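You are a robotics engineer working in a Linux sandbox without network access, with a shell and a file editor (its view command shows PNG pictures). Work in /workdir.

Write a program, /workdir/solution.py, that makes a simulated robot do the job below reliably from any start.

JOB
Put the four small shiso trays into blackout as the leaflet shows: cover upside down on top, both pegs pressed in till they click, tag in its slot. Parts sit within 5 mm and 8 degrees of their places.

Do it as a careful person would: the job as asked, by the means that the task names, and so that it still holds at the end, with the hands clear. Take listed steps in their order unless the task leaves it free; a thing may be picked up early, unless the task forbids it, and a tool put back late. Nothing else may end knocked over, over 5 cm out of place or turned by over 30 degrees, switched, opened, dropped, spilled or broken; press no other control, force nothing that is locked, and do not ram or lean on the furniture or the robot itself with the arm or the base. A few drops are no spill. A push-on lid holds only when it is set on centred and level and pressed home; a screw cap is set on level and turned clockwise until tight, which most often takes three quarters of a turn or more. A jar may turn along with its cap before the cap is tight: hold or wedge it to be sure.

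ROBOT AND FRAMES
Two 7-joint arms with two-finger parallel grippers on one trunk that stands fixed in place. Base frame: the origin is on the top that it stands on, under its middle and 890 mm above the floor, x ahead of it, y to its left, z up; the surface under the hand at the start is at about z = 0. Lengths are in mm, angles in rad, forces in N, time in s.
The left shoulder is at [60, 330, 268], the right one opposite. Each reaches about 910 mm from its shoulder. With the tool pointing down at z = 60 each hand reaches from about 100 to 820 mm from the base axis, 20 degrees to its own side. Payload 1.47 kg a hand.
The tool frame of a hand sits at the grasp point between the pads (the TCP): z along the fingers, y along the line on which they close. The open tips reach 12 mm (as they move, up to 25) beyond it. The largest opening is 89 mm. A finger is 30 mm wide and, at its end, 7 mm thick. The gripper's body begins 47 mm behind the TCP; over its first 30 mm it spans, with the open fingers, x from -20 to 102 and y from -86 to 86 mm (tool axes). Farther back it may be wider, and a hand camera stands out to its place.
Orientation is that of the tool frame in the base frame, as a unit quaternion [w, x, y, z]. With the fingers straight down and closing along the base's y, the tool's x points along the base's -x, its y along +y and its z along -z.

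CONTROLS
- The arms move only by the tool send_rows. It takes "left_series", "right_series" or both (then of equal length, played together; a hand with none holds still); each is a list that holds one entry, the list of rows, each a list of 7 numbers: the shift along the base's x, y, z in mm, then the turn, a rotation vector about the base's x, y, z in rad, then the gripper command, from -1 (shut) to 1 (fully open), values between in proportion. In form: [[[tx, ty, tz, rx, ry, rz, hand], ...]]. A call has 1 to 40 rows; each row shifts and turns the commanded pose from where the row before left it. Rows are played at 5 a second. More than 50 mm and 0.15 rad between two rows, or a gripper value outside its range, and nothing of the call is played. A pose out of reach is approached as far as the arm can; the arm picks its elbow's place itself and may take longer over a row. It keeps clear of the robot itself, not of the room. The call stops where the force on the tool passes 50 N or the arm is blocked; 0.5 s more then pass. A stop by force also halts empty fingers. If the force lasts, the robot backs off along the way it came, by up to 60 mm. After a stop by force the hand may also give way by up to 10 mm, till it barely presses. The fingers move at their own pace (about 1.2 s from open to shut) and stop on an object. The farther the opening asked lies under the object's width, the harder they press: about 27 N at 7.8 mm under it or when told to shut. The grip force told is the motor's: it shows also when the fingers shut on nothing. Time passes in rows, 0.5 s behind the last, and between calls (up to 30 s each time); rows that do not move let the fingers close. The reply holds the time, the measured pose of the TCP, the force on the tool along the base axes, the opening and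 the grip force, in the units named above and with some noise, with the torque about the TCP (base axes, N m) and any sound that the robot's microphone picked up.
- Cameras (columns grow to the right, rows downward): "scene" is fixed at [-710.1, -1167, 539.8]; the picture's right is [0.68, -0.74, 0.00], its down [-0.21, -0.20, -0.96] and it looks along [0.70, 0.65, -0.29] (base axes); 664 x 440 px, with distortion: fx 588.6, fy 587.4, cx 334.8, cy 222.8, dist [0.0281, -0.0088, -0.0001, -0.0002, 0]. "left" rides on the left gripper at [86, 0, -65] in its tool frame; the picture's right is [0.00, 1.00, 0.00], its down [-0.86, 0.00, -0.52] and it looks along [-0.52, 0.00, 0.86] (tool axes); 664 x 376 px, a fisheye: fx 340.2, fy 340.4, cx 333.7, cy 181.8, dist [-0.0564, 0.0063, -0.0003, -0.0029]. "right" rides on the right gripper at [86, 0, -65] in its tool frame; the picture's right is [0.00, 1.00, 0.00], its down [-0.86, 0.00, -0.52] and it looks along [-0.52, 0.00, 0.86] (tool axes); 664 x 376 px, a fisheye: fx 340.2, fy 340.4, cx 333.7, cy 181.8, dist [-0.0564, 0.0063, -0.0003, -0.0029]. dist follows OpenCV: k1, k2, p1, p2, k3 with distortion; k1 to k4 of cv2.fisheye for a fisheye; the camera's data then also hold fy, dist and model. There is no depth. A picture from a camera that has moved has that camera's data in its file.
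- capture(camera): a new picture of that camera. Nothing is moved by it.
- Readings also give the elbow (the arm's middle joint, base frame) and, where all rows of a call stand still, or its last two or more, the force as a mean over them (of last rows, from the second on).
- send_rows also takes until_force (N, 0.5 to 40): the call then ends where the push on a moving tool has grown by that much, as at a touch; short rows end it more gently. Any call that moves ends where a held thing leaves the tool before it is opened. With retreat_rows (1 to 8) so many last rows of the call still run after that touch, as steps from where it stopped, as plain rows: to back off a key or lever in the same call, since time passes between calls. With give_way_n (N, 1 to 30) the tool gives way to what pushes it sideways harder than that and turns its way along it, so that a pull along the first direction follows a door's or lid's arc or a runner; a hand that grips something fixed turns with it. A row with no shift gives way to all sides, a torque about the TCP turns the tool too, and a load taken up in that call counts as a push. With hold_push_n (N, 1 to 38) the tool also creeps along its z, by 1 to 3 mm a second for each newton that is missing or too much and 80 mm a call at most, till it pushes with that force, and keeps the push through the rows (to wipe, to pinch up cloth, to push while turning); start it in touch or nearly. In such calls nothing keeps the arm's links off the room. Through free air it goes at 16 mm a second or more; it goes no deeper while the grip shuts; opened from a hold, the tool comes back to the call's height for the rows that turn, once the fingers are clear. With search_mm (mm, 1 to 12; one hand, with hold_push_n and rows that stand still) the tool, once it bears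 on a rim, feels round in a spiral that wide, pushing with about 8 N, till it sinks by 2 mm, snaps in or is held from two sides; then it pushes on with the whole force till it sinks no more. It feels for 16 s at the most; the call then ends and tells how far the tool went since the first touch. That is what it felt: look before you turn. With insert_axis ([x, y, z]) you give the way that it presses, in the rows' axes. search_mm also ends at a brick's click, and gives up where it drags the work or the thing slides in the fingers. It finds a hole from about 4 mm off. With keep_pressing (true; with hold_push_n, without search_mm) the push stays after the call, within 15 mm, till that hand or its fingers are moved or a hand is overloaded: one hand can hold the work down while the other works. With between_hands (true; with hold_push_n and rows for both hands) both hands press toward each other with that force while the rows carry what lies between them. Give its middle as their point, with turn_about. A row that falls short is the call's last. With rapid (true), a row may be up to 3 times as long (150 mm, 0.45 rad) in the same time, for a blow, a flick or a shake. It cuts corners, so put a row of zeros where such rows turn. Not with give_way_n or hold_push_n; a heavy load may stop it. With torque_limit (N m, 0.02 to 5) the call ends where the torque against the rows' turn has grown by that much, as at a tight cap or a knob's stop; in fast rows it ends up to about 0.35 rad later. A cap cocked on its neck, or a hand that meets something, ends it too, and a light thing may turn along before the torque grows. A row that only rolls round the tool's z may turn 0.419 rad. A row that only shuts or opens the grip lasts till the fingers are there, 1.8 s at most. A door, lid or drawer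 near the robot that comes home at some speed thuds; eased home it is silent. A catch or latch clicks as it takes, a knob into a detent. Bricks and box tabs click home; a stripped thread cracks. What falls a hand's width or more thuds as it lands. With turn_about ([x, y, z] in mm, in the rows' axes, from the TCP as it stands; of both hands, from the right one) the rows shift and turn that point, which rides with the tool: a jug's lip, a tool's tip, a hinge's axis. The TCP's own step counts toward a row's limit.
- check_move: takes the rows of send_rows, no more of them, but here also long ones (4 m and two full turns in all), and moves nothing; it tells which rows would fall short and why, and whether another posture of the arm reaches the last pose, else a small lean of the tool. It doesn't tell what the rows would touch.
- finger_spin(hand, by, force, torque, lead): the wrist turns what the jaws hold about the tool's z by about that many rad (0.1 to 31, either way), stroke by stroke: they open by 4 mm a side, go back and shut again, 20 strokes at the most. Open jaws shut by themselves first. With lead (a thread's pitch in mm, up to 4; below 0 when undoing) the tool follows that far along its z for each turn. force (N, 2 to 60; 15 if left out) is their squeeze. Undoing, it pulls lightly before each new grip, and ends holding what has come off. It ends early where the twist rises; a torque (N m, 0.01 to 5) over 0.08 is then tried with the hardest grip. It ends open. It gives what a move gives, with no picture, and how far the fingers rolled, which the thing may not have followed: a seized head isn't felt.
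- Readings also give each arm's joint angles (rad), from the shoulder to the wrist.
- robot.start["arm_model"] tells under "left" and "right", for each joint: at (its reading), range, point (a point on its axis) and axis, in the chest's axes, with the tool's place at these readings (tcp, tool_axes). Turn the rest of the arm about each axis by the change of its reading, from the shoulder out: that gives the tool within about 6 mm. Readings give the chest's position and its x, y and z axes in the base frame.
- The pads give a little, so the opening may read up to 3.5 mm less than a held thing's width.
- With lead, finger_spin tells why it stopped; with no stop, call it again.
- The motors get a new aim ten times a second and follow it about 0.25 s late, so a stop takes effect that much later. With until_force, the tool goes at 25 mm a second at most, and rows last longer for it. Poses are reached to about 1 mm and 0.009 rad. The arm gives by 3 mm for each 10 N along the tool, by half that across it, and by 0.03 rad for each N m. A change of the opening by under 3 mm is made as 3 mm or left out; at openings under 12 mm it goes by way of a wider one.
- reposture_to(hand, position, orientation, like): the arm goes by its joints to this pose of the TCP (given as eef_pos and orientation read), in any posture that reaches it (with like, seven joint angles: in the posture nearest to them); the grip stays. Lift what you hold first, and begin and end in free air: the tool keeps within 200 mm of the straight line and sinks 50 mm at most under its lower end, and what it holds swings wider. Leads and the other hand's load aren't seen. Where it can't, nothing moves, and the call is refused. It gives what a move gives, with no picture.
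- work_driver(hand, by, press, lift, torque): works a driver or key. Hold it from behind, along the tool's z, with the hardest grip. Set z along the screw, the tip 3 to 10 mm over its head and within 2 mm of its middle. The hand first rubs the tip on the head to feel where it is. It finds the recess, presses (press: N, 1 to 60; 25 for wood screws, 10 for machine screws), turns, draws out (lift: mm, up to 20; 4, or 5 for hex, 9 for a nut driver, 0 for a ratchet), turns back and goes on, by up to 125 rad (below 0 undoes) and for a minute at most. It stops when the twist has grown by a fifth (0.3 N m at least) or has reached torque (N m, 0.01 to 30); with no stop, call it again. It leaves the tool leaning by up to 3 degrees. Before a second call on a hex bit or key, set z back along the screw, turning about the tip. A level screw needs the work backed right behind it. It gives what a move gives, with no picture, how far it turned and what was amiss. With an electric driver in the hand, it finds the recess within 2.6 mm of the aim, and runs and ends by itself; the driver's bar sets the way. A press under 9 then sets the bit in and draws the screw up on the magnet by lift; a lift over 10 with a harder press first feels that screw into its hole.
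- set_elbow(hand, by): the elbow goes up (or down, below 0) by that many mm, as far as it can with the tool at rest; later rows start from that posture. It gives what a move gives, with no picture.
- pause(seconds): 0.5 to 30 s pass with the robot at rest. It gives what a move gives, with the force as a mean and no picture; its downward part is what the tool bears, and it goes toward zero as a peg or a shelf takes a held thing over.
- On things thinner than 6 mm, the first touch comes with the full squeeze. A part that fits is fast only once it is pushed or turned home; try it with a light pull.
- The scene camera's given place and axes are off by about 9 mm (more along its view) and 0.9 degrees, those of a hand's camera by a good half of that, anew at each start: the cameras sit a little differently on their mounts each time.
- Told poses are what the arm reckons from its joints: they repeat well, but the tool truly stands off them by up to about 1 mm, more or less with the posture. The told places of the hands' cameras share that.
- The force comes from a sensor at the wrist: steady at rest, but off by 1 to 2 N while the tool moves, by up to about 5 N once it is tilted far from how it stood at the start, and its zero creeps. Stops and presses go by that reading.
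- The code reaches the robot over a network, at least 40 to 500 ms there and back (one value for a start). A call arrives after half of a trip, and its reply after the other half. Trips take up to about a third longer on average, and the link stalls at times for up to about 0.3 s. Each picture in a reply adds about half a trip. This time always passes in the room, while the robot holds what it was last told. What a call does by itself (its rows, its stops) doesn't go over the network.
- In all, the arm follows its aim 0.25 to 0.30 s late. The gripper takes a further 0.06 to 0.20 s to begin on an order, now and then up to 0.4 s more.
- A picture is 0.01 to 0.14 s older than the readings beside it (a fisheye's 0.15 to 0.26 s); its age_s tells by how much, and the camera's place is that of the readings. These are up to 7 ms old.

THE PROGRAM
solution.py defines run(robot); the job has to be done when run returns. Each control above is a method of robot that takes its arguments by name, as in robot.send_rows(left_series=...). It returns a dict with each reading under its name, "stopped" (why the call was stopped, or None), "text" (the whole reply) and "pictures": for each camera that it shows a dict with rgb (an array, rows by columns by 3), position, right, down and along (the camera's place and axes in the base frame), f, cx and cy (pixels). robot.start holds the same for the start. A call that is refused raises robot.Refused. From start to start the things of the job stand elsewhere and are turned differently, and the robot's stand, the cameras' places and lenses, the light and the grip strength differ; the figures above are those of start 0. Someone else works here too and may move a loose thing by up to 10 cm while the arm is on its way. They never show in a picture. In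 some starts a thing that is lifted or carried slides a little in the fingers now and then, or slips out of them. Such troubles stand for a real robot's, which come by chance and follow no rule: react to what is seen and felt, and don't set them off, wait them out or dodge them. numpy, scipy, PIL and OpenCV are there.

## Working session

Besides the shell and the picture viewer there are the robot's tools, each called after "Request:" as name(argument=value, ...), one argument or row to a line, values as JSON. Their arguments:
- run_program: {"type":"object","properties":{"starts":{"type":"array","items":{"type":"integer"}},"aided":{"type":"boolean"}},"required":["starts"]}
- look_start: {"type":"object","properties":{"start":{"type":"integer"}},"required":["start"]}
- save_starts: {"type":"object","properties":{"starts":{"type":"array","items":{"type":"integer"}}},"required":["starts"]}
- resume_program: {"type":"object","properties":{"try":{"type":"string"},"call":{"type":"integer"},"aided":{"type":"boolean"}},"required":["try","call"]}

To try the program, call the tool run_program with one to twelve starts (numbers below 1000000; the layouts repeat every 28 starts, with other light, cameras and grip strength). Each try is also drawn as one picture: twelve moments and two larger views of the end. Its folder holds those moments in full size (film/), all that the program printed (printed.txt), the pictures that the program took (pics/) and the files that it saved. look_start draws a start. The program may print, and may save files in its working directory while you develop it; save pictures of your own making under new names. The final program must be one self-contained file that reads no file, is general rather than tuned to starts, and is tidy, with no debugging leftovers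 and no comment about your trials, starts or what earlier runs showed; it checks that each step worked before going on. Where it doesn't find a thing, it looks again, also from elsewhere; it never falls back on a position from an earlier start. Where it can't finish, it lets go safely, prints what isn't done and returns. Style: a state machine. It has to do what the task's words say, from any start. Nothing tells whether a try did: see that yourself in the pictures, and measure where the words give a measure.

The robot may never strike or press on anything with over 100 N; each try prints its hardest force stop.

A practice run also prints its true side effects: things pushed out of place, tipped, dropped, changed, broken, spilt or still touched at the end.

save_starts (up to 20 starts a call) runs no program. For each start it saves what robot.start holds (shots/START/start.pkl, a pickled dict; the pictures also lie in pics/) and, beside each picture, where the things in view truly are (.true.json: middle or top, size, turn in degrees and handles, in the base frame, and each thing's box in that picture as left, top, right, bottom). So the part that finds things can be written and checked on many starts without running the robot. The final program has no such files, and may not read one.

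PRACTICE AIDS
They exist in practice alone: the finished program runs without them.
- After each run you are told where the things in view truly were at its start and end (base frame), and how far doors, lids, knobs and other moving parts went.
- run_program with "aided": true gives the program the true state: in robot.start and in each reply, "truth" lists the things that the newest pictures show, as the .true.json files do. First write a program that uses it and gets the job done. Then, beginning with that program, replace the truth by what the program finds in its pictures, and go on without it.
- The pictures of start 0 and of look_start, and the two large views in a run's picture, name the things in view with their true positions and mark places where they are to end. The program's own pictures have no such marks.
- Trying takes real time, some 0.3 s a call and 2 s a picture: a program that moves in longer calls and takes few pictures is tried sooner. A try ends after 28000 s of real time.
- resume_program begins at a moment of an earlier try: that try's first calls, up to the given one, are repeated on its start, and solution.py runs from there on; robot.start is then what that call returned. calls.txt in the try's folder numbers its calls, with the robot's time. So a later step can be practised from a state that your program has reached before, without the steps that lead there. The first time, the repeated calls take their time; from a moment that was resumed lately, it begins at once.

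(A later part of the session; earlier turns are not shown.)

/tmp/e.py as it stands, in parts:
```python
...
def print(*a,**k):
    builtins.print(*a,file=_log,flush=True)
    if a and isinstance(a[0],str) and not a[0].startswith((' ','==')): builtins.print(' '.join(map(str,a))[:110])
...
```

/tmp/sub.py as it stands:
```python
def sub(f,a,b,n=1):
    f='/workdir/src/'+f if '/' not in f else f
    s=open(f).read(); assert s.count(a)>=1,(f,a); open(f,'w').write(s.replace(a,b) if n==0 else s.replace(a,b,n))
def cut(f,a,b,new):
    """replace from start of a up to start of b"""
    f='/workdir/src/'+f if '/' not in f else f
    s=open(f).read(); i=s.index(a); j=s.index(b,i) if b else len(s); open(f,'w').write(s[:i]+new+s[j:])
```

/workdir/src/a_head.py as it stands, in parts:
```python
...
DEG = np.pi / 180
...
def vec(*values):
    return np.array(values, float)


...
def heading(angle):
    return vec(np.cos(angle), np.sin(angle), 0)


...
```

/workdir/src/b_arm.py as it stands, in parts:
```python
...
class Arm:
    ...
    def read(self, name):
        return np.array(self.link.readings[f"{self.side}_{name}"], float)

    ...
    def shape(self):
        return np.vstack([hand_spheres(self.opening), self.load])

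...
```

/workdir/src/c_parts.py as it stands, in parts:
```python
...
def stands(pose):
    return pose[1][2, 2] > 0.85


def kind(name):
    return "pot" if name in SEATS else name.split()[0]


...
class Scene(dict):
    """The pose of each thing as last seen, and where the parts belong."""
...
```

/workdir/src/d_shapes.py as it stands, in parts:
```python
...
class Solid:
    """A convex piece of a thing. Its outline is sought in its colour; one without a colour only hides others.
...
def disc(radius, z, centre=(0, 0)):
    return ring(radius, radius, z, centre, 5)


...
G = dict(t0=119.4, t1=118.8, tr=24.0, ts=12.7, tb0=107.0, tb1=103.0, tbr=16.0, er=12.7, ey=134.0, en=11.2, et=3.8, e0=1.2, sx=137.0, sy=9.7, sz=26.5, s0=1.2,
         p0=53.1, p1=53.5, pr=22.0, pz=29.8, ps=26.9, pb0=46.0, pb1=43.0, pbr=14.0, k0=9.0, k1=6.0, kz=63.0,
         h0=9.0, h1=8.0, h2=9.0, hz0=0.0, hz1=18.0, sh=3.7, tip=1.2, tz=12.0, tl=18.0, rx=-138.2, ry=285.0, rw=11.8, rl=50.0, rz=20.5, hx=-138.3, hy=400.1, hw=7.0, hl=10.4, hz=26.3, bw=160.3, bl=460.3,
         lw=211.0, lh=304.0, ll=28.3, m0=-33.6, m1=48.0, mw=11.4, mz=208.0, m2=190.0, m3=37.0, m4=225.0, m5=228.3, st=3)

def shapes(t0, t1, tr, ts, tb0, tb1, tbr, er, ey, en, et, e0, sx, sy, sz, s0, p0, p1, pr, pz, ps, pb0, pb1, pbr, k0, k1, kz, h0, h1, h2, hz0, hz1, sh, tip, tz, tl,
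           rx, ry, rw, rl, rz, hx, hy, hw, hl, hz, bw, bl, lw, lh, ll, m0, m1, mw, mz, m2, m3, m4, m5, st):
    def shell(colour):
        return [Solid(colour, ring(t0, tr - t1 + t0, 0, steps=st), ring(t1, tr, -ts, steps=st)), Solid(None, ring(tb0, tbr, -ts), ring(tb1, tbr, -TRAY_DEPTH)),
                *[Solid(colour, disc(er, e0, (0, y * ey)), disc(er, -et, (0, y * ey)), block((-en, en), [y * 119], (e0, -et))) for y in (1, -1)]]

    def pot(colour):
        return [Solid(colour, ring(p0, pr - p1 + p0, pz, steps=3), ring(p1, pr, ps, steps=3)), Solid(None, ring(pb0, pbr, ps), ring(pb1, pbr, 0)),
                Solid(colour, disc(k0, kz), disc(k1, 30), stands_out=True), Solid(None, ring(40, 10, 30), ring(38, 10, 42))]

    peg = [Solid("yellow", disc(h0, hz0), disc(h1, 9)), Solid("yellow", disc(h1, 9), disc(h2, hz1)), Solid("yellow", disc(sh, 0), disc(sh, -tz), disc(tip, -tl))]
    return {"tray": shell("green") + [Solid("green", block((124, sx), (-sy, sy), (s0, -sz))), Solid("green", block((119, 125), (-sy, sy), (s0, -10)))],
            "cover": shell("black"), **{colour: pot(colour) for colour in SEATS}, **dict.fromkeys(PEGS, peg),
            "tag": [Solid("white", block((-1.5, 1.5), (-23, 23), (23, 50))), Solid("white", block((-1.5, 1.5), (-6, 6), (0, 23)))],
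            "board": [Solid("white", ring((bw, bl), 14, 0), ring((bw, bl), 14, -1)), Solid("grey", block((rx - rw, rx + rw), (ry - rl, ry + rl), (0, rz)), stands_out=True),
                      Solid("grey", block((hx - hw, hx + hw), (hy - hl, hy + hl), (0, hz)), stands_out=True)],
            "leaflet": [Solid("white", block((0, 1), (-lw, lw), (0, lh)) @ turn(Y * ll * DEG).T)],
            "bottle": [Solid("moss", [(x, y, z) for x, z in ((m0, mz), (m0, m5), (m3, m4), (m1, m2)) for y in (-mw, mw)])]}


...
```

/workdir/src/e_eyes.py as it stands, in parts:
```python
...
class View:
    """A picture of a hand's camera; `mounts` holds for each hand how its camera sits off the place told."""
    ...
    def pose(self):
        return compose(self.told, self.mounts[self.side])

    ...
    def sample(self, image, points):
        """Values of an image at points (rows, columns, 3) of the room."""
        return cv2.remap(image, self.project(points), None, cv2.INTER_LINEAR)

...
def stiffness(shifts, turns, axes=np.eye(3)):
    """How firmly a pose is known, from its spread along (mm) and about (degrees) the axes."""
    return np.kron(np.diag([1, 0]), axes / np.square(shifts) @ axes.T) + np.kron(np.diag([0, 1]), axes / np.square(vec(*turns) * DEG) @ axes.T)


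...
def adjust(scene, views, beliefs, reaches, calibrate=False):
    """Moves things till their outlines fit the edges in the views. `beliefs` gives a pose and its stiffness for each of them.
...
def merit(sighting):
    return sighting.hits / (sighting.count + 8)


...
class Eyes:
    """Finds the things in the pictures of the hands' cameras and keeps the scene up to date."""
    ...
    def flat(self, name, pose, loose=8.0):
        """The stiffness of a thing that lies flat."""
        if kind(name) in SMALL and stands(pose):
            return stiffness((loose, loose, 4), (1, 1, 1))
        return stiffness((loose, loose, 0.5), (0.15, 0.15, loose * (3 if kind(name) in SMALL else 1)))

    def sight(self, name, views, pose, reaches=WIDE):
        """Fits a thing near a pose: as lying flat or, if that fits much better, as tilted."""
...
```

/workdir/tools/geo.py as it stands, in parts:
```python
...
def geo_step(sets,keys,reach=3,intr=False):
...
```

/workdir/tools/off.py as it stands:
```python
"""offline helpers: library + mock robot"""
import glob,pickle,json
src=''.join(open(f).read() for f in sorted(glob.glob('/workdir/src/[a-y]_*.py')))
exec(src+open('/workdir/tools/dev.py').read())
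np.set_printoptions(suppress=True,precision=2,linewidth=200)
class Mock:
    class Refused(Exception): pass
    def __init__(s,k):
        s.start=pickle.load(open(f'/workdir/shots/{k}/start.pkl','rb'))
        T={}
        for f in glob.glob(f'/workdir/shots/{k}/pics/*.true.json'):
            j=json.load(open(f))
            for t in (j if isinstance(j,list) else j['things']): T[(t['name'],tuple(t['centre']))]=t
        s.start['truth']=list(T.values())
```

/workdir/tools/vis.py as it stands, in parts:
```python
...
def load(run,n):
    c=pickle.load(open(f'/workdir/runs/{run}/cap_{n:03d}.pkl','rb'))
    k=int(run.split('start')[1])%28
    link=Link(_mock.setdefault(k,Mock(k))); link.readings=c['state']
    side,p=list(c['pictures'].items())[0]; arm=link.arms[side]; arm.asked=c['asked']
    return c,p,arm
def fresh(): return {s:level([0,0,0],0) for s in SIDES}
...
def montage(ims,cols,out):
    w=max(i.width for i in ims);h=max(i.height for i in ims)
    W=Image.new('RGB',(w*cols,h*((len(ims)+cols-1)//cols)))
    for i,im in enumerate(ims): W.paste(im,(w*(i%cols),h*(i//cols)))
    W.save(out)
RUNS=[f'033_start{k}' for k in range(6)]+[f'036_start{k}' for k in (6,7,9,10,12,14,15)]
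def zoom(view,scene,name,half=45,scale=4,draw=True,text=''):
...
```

```bash
cd /workdir && python3 - <<'E'
exec(open('/tmp/sub.py').read())
sub('d_shapes.py','''Solid("yellow", disc(h0, hz0), disc(h1, 9)), Solid("yellow", disc(h1, 9), disc(h2, hz1)), Solid("yellow", disc(sh, 0), disc(sh, -tz), disc(tip, -tl))]''',
'''Solid("yellow", disc(h0, hz0), disc(h1, 9)), Solid("yellow", disc(h1, 9), disc(h2, 16), disc(h3, hz1)), Solid("yellow", disc(sh, 0), disc(sh, -tz), disc(tip, -tl))]''')
sub('d_shapes.py','h2=9.0,','h2=9.0, h3=8.0,'); sub('d_shapes.py','h0, h1, h2, hz0','h0, h1, h2, h3, hz0')
E
cat > /tmp/a6.py <<'E'
exec(open('/workdir/tools/vis.py').read()); exec(open('/workdir/tools/geo.py').read())
SHAPES=shapes(**G)
sets=[]; items=[]
for run in RUNS:
    sc,m=pickle.load(open(f'/tmp/found_{run}.pkl','rb')); e=Eyes(None,Scene(sc)); e.mounts=m
    for f in sorted(glob.glob(f'/workdir/runs/{run}/cap_*.pkl'))[14:]:
        n=int(f[-7:-4]); c,p,arm=load(run,n); names=[x for x in c['names'] if kind(x)=='peg']
        if len(names)!=1: continue
        name=names[0]; v=View(p,arm,m); s=Scene(c['prior']); s['board']=sc['board']; e.scene=s
        if np.linalg.norm(s[name][0]-v.pose[0])>260: continue
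        if c['held']:
            firm=stiffness((3,1,3),(2,8,2),arm.pose[1]); r=e.fit(name,[v],s[name],firm,WIDE); mode='held'
        else:
            r=e.sight(name,[v],s[name]); mode='stand' if stands(r.pose) else 'lie'; firm=e.flat(name,r.pose)
        if merit(r)>.55 and r.count>30:
            s[name]=r.pose; items.append((run,n,mode,name,v,s,{name:(r.pose,firm)},m))
print(collections.Counter(i[2] for i in items))
keys='h0 h1 h2 h3 hz1 sh tip tz tl'.split()
for it,reach in enumerate((4,3,2,2)):
    for run,n,mode,name,v,s,B,m in items: adjust(s,[v],B,(reach,reach))
    MS=MOUNT_STIFFNESS; MOUNT_STIFFNESS=np.eye(6)*0+np.diag([1e4]*3+[1e9]*3)
    import copy
    sets=[]
    for run,n,mode,name,v,s,B,m in items:
        v2=copy.copy(v); v2.told=v.pose; v2.mounts=fresh(); sets.append((v2.mounts,B,[(v2,s,{name:name})]))
    sd,res=geo_step(sets,keys,reach); MOUNT_STIFFNESS=MS
    print({k:float(G[k]) for k in keys},res)
print(sd)
ims=[zoom(v,s,name,half=55,scale=2,text=f'{run} {n} {mode}') for run,n,mode,name,v,s,B,m in items[::4]][:30]
montage(ims,6,'/workdir/view/m.png')
E
python3 /tmp/a6.py
```

```text
Counter({'stand': 71, 'lie': 41, 'held': 24})
{'h0': 8.91, 'h1': 7.89, 'h2': 8.9, 'h3': 7.97, 'hz1': 18.33, 'sh': 3.74, 'tip': 1.38, 'tz': 12.3, 'tl': 17.45} {('peg', np.int64(0)): (3205, np.float64(0.01), np.float64(0.26)), ('peg', np.int64(1)): (3758, np.float64(0.0), np.float64(0.24)), ('peg', np.int64(2)): (1831, np.float64(0.11), np.float64(0.28))}
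{'h0': 8.89, 'h1': 7.86, 'h2': 8.88, 'h3': 8.03, 'hz1': 18.43, 'sh': 3.74, 'tip': 1.48, 'tz': 12.27, 'tl': 17.23} {('peg', np.int64(0)): (3134, np.float64(0.03), np.float64(0.2)), ('peg', np.int64(1)): (3778, np.float64(0.01), np.float64(0.23)), ('peg', np.int64(2)): (1814, np.float64(0.02), np.float64(0.19))}
{'h0': 8.89, 'h1': 7.84, 'h2': 8.87, 'h3': 8.09, 'hz1': 18.43, 'sh': 3.73, 'tip': 1.5, 'tz': 12.29, 'tl': 17.21} {('peg', np.int64(0)): (3091, np.float64(0.03), np.float64(0.19)), ('peg', np.int64(1)): (3775, np.float64(0.0), np.float64(0.22)), ('peg', np.int64(2)): (1773, np.float64(0.01), np.float64(0.17))}
{'h0': 8.89, 'h1': 7.83, 'h2': 8.86, 'h3': 8.15, 'hz1': 18.43, 'sh': 3.73, 'tip': 1.51, 'tz': 12.29, 'tl': 17.19} {('peg', np.int64(0)): (3087, np.float64(0.02), np.float64(0.19)), ('peg', np.int64(1)): (3776, np.float64(0.0), np.float64(0.23)), ('peg', np.int64(2)): (1791, np.float64(0.02), np.float64(0.16))}
{'h0': np.float64(0.03), 'h1': np.float64(0.03), 'h2': np.float64(0.03), 'h3': np.float64(0.05), 'hz1': np.float64(0.06), 'sh': np.float64(0.02), 'tip': np.float64(0.07), 'tz': np.float64(0.13), 'tl': np.float64(0.09)}
```

View /workdir/view/m.png

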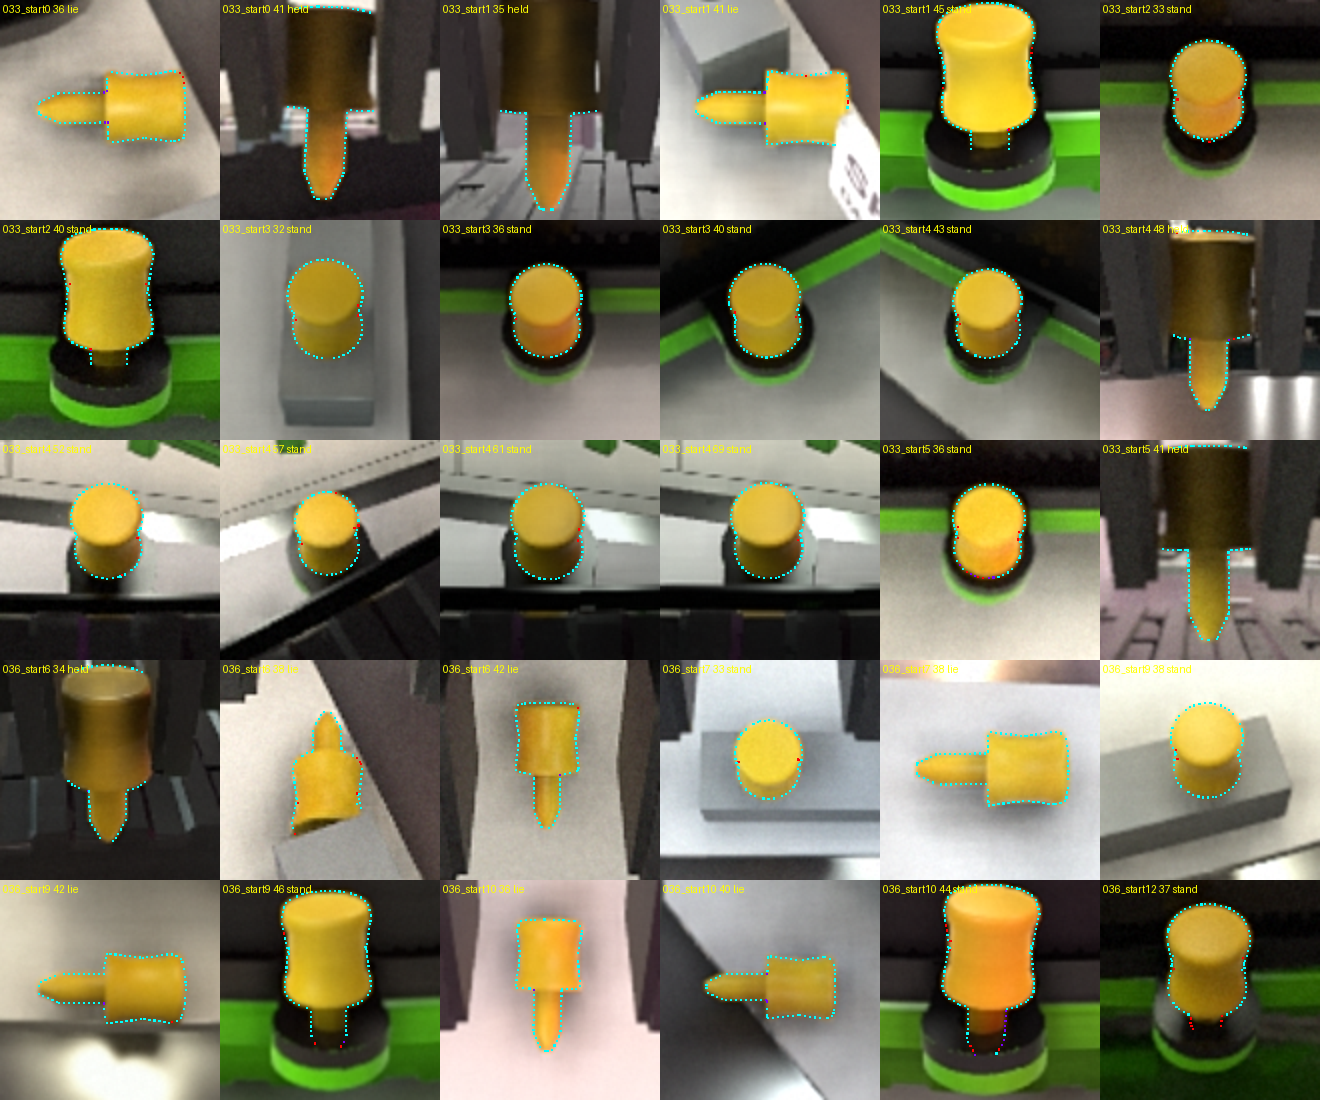

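```bash
cd /workdir && python3 - <<'E'
exec(open('/tmp/sub.py').read())
sub('d_shapes.py','h0=9.0, h1=8.0, h2=9.0, h3=8.0, hz0=0.0, hz1=18.0, sh=3.7, tip=1.2, tz=12.0, tl=18.0','h0=8.9, h1=7.8, h2=8.9, h3=8.1, hz0=-0.2, hz1=18.2, sh=3.7, tip=1.5, tz=12.5, tl=17.4')
E
cat > /tmp/a7.py <<'E'
exec(open('/workdir/tools/vis.py').read())
ims=[]
for run,ns in (('033_start1',(47,48,49,50)),('033_start3',(41,42,43,44)),('036_start6',(46,47,48,49)),('036_start12',(45,46,47,48))):
    sc,m=pickle.load(open(f'/tmp/found_{run}.pkl','rb'))
    for n in ns:
        c,p,arm=load(run,n); v=View(p,arm,m); s=Scene(c['prior'])
        ims.append(zoom(v,s,'tag',half=80,scale=2,draw=False,text=f'{run} {n}'))
montage(ims,4,'/workdir/view/m.png')
E
python3 /tmp/a7.py
```

```text
(no output)
```

View /workdir/view/m.png

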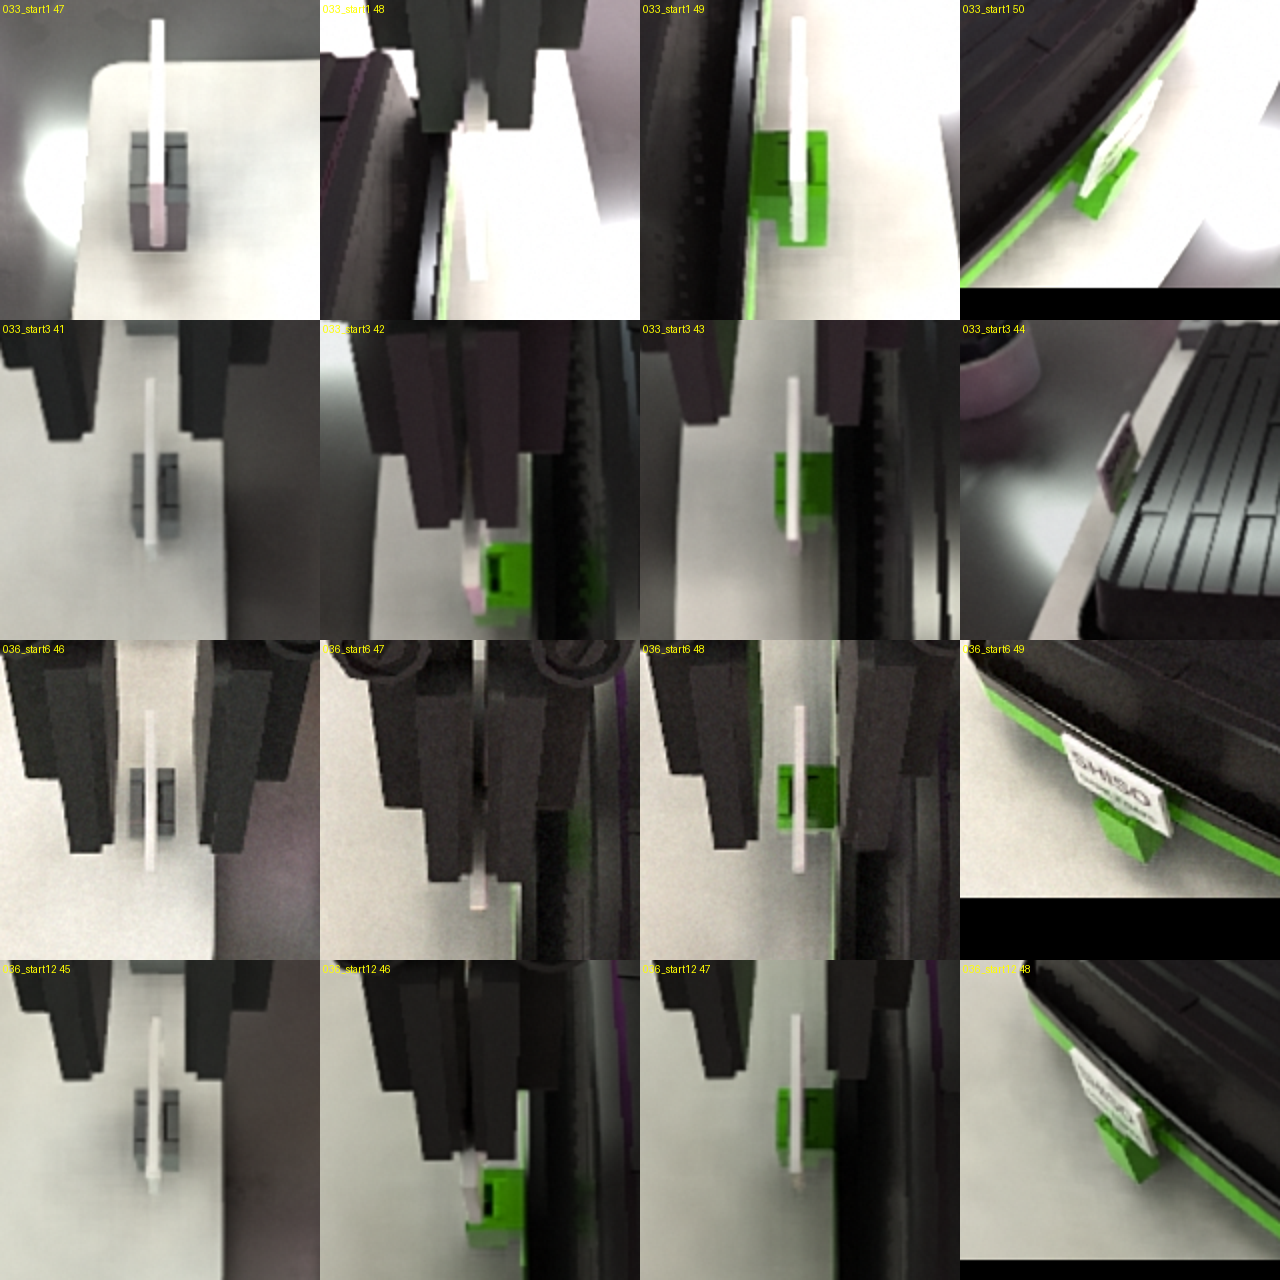

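```bash
cd /workdir && cat > /tmp/a8.py <<'E'
exec(open('/workdir/tools/vis.py').read())
ims=[]
for run,ns in (('036_start7',(45,47,49,51,53,55)),('036_start9',(49,51,53,55,57,59))):
    sc,m=pickle.load(open(f'/tmp/found_{run}.pkl','rb'))
    for n in ns:
        c,p,arm=load(run,n); v=View(p,arm,m); t=[t for t in c['truth'] if 'tag' in t['name']]
        if not t: continue
        t=t[0]; print(run,n,t['centre'],t['yaw'],t['tilt'],t.get('size'),v.pose[0])
        g=np.stack(np.meshgrid(np.arange(-55,55,1/3),np.arange(-55,55,1/3),[1.5],indexing='ij'),-1)[:,:,0]+t['centre']
        im=Image.fromarray((v.sample(v.rgb,g)*255).astype(np.uint8)).rotate(180); ImageDraw.Draw(im).text((3,3),f'{run} {n} d={np.linalg.norm(v.pose[0]-t["centre"]):.0f}',fill=(255,0,0)); ims.append(im)
montage(ims,4,'/workdir/view/m.png')
E
python3 /tmp/a8.py
```

```text
036_start7 45 [301.0, 298.0, 10.0] -150.0 90 [46.0, 3.0, 50.0] [185.29 496.92 341.51]
036_start7 47 [301.0, 298.0, 10.0] -150.0 90 [46.0, 3.0, 50.0] [301.6  294.2  307.94]
036_start7 49 [301.0, 298.0, 10.0] -150.0 90 [46.0, 3.0, 50.0] [301.46 293.91 307.18]
036_start7 51 [301.0, 298.0, 10.0] -150.0 90 [46.0, 3.0, 50.0] [299.48 295.44 307.68]
036_start7 53 [301.0, 298.0, 10.0] -150.0 90 [46.0, 3.0, 50.0] [298.85 293.59 308.16]
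036_start7 55 [301.0, 298.0, 10.0] -150.0 90 [46.0, 3.0, 50.0] [300.61 294.21 308.29]
036_start9 49 [296.0, -152.0, 90.0] -107.0 90 [46.0, 3.0, 50.0] [186.1  199.33 343.16]
036_start9 51 [296.0, -152.0, 90.0] -107.0 90 [46.0, 3.0, 50.0] [186.86 200.19 343.02]
036_start9 53 [296.0, -152.0, 90.0] -107.0 90 [46.0, 3.0, 50.0] [185.83 200.18 342.91]
036_start9 55 [296.0, -152.0, 90.0] -107.0 90 [46.0, 3.0, 50.0] [186.44 200.36 342.53]
036_start9 57 [296.0, -152.0, 90.0] -107.0 90 [46.0, 3.0, 50.0] [186.99 201.24 343.52]
036_start9 59 [296.0, -152.0, 90.0] -107.0 90 [46.0, 3.0, 50.0] [186.91 200.91 341.9 ]
```

View /workdir/view/m.png

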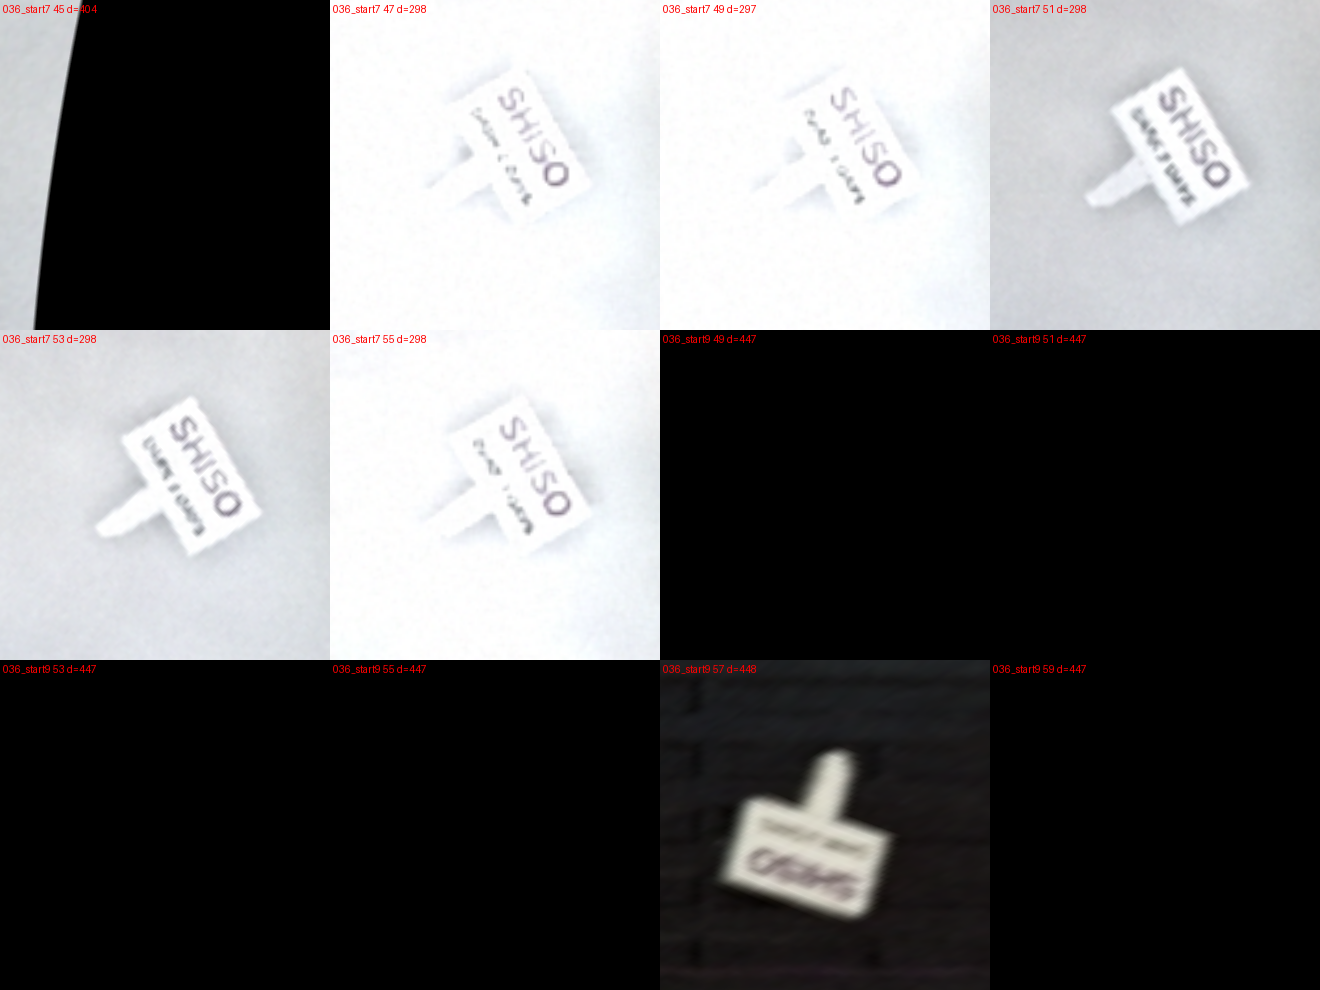

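```bash
cd /workdir && cat > /tmp/a9.py <<'E'
exec(open('/workdir/tools/vis.py').read())
from scipy.optimize import minimize
run='036_start7'; sc,m=pickle.load(open(f'/tmp/found_{run}.pkl','rb'))
S=6
def patch(v,pose):
    zs,ys=np.arange(56,-6,-1/S),np.arange(-31,31,1/S)
    g=np.stack(np.meshgrid([1.5],ys,zs,indexing='ij'),-1)[0].transpose(1,0,2)
    return v.sample(v.rgb,g@pose[1].T+pose[0])
acc=[]
for n in range(46,62):
    c,p,arm=load(run,n); v=View(p,arm,m)
    if np.linalg.norm(v.pose[0]-[301,298,10])>320: continue
    for a in (-150+90,-150-90):
        along=heading(a*DEG); ax=np.column_stack([Z,np.cross(along,Z),along]); pose=(vec(301,298,9.5)-along*25,ax)
        if a==-60: acc.append(patch(v,pose))
print(len(acc))
ref=acc[np.argmin([a.mean() for a in acc])].mean(2); out=[]
for a in acc:
    w=np.eye(2,3,dtype=np.float32)
    try: cc,w=cv2.findTransformECC(ref,a.mean(2),w,cv2.MOTION_EUCLIDEAN)
    except Exception: continue
    out.append(cv2.warpAffine(a,w,ref.shape[::-1],flags=cv2.INTER_LINEAR|cv2.WARP_INVERSE_MAP,borderMode=cv2.BORDER_REPLICATE))
avg=np.mean(out,0); np.save('/tmp/tagavg.npy',avg)
g=((avg-avg.min())/(avg.max()-avg.min()))**2
im=Image.fromarray((g*255).astype(np.uint8)).resize((744,744),Image.BICUBIC); d=ImageDraw.Draw(im)
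for z in range(0,56,5): d.line([0,(56-z)*12,20,(56-z)*12],fill='red'); d.text((22,(56-z)*12-5),str(z),fill='red')
for y in range(-25,26,5): d.line([(y+31)*12,0,(y+31)*12,20],fill='red'); d.text(((y+31)*12,22),str(y),fill='red')
im.save('/workdir/view/m.png')
E
python3 /tmp/a9.py; python3 -c "import cv2;print(cv2.__version__)"
```

```text
16
4.12.0
```

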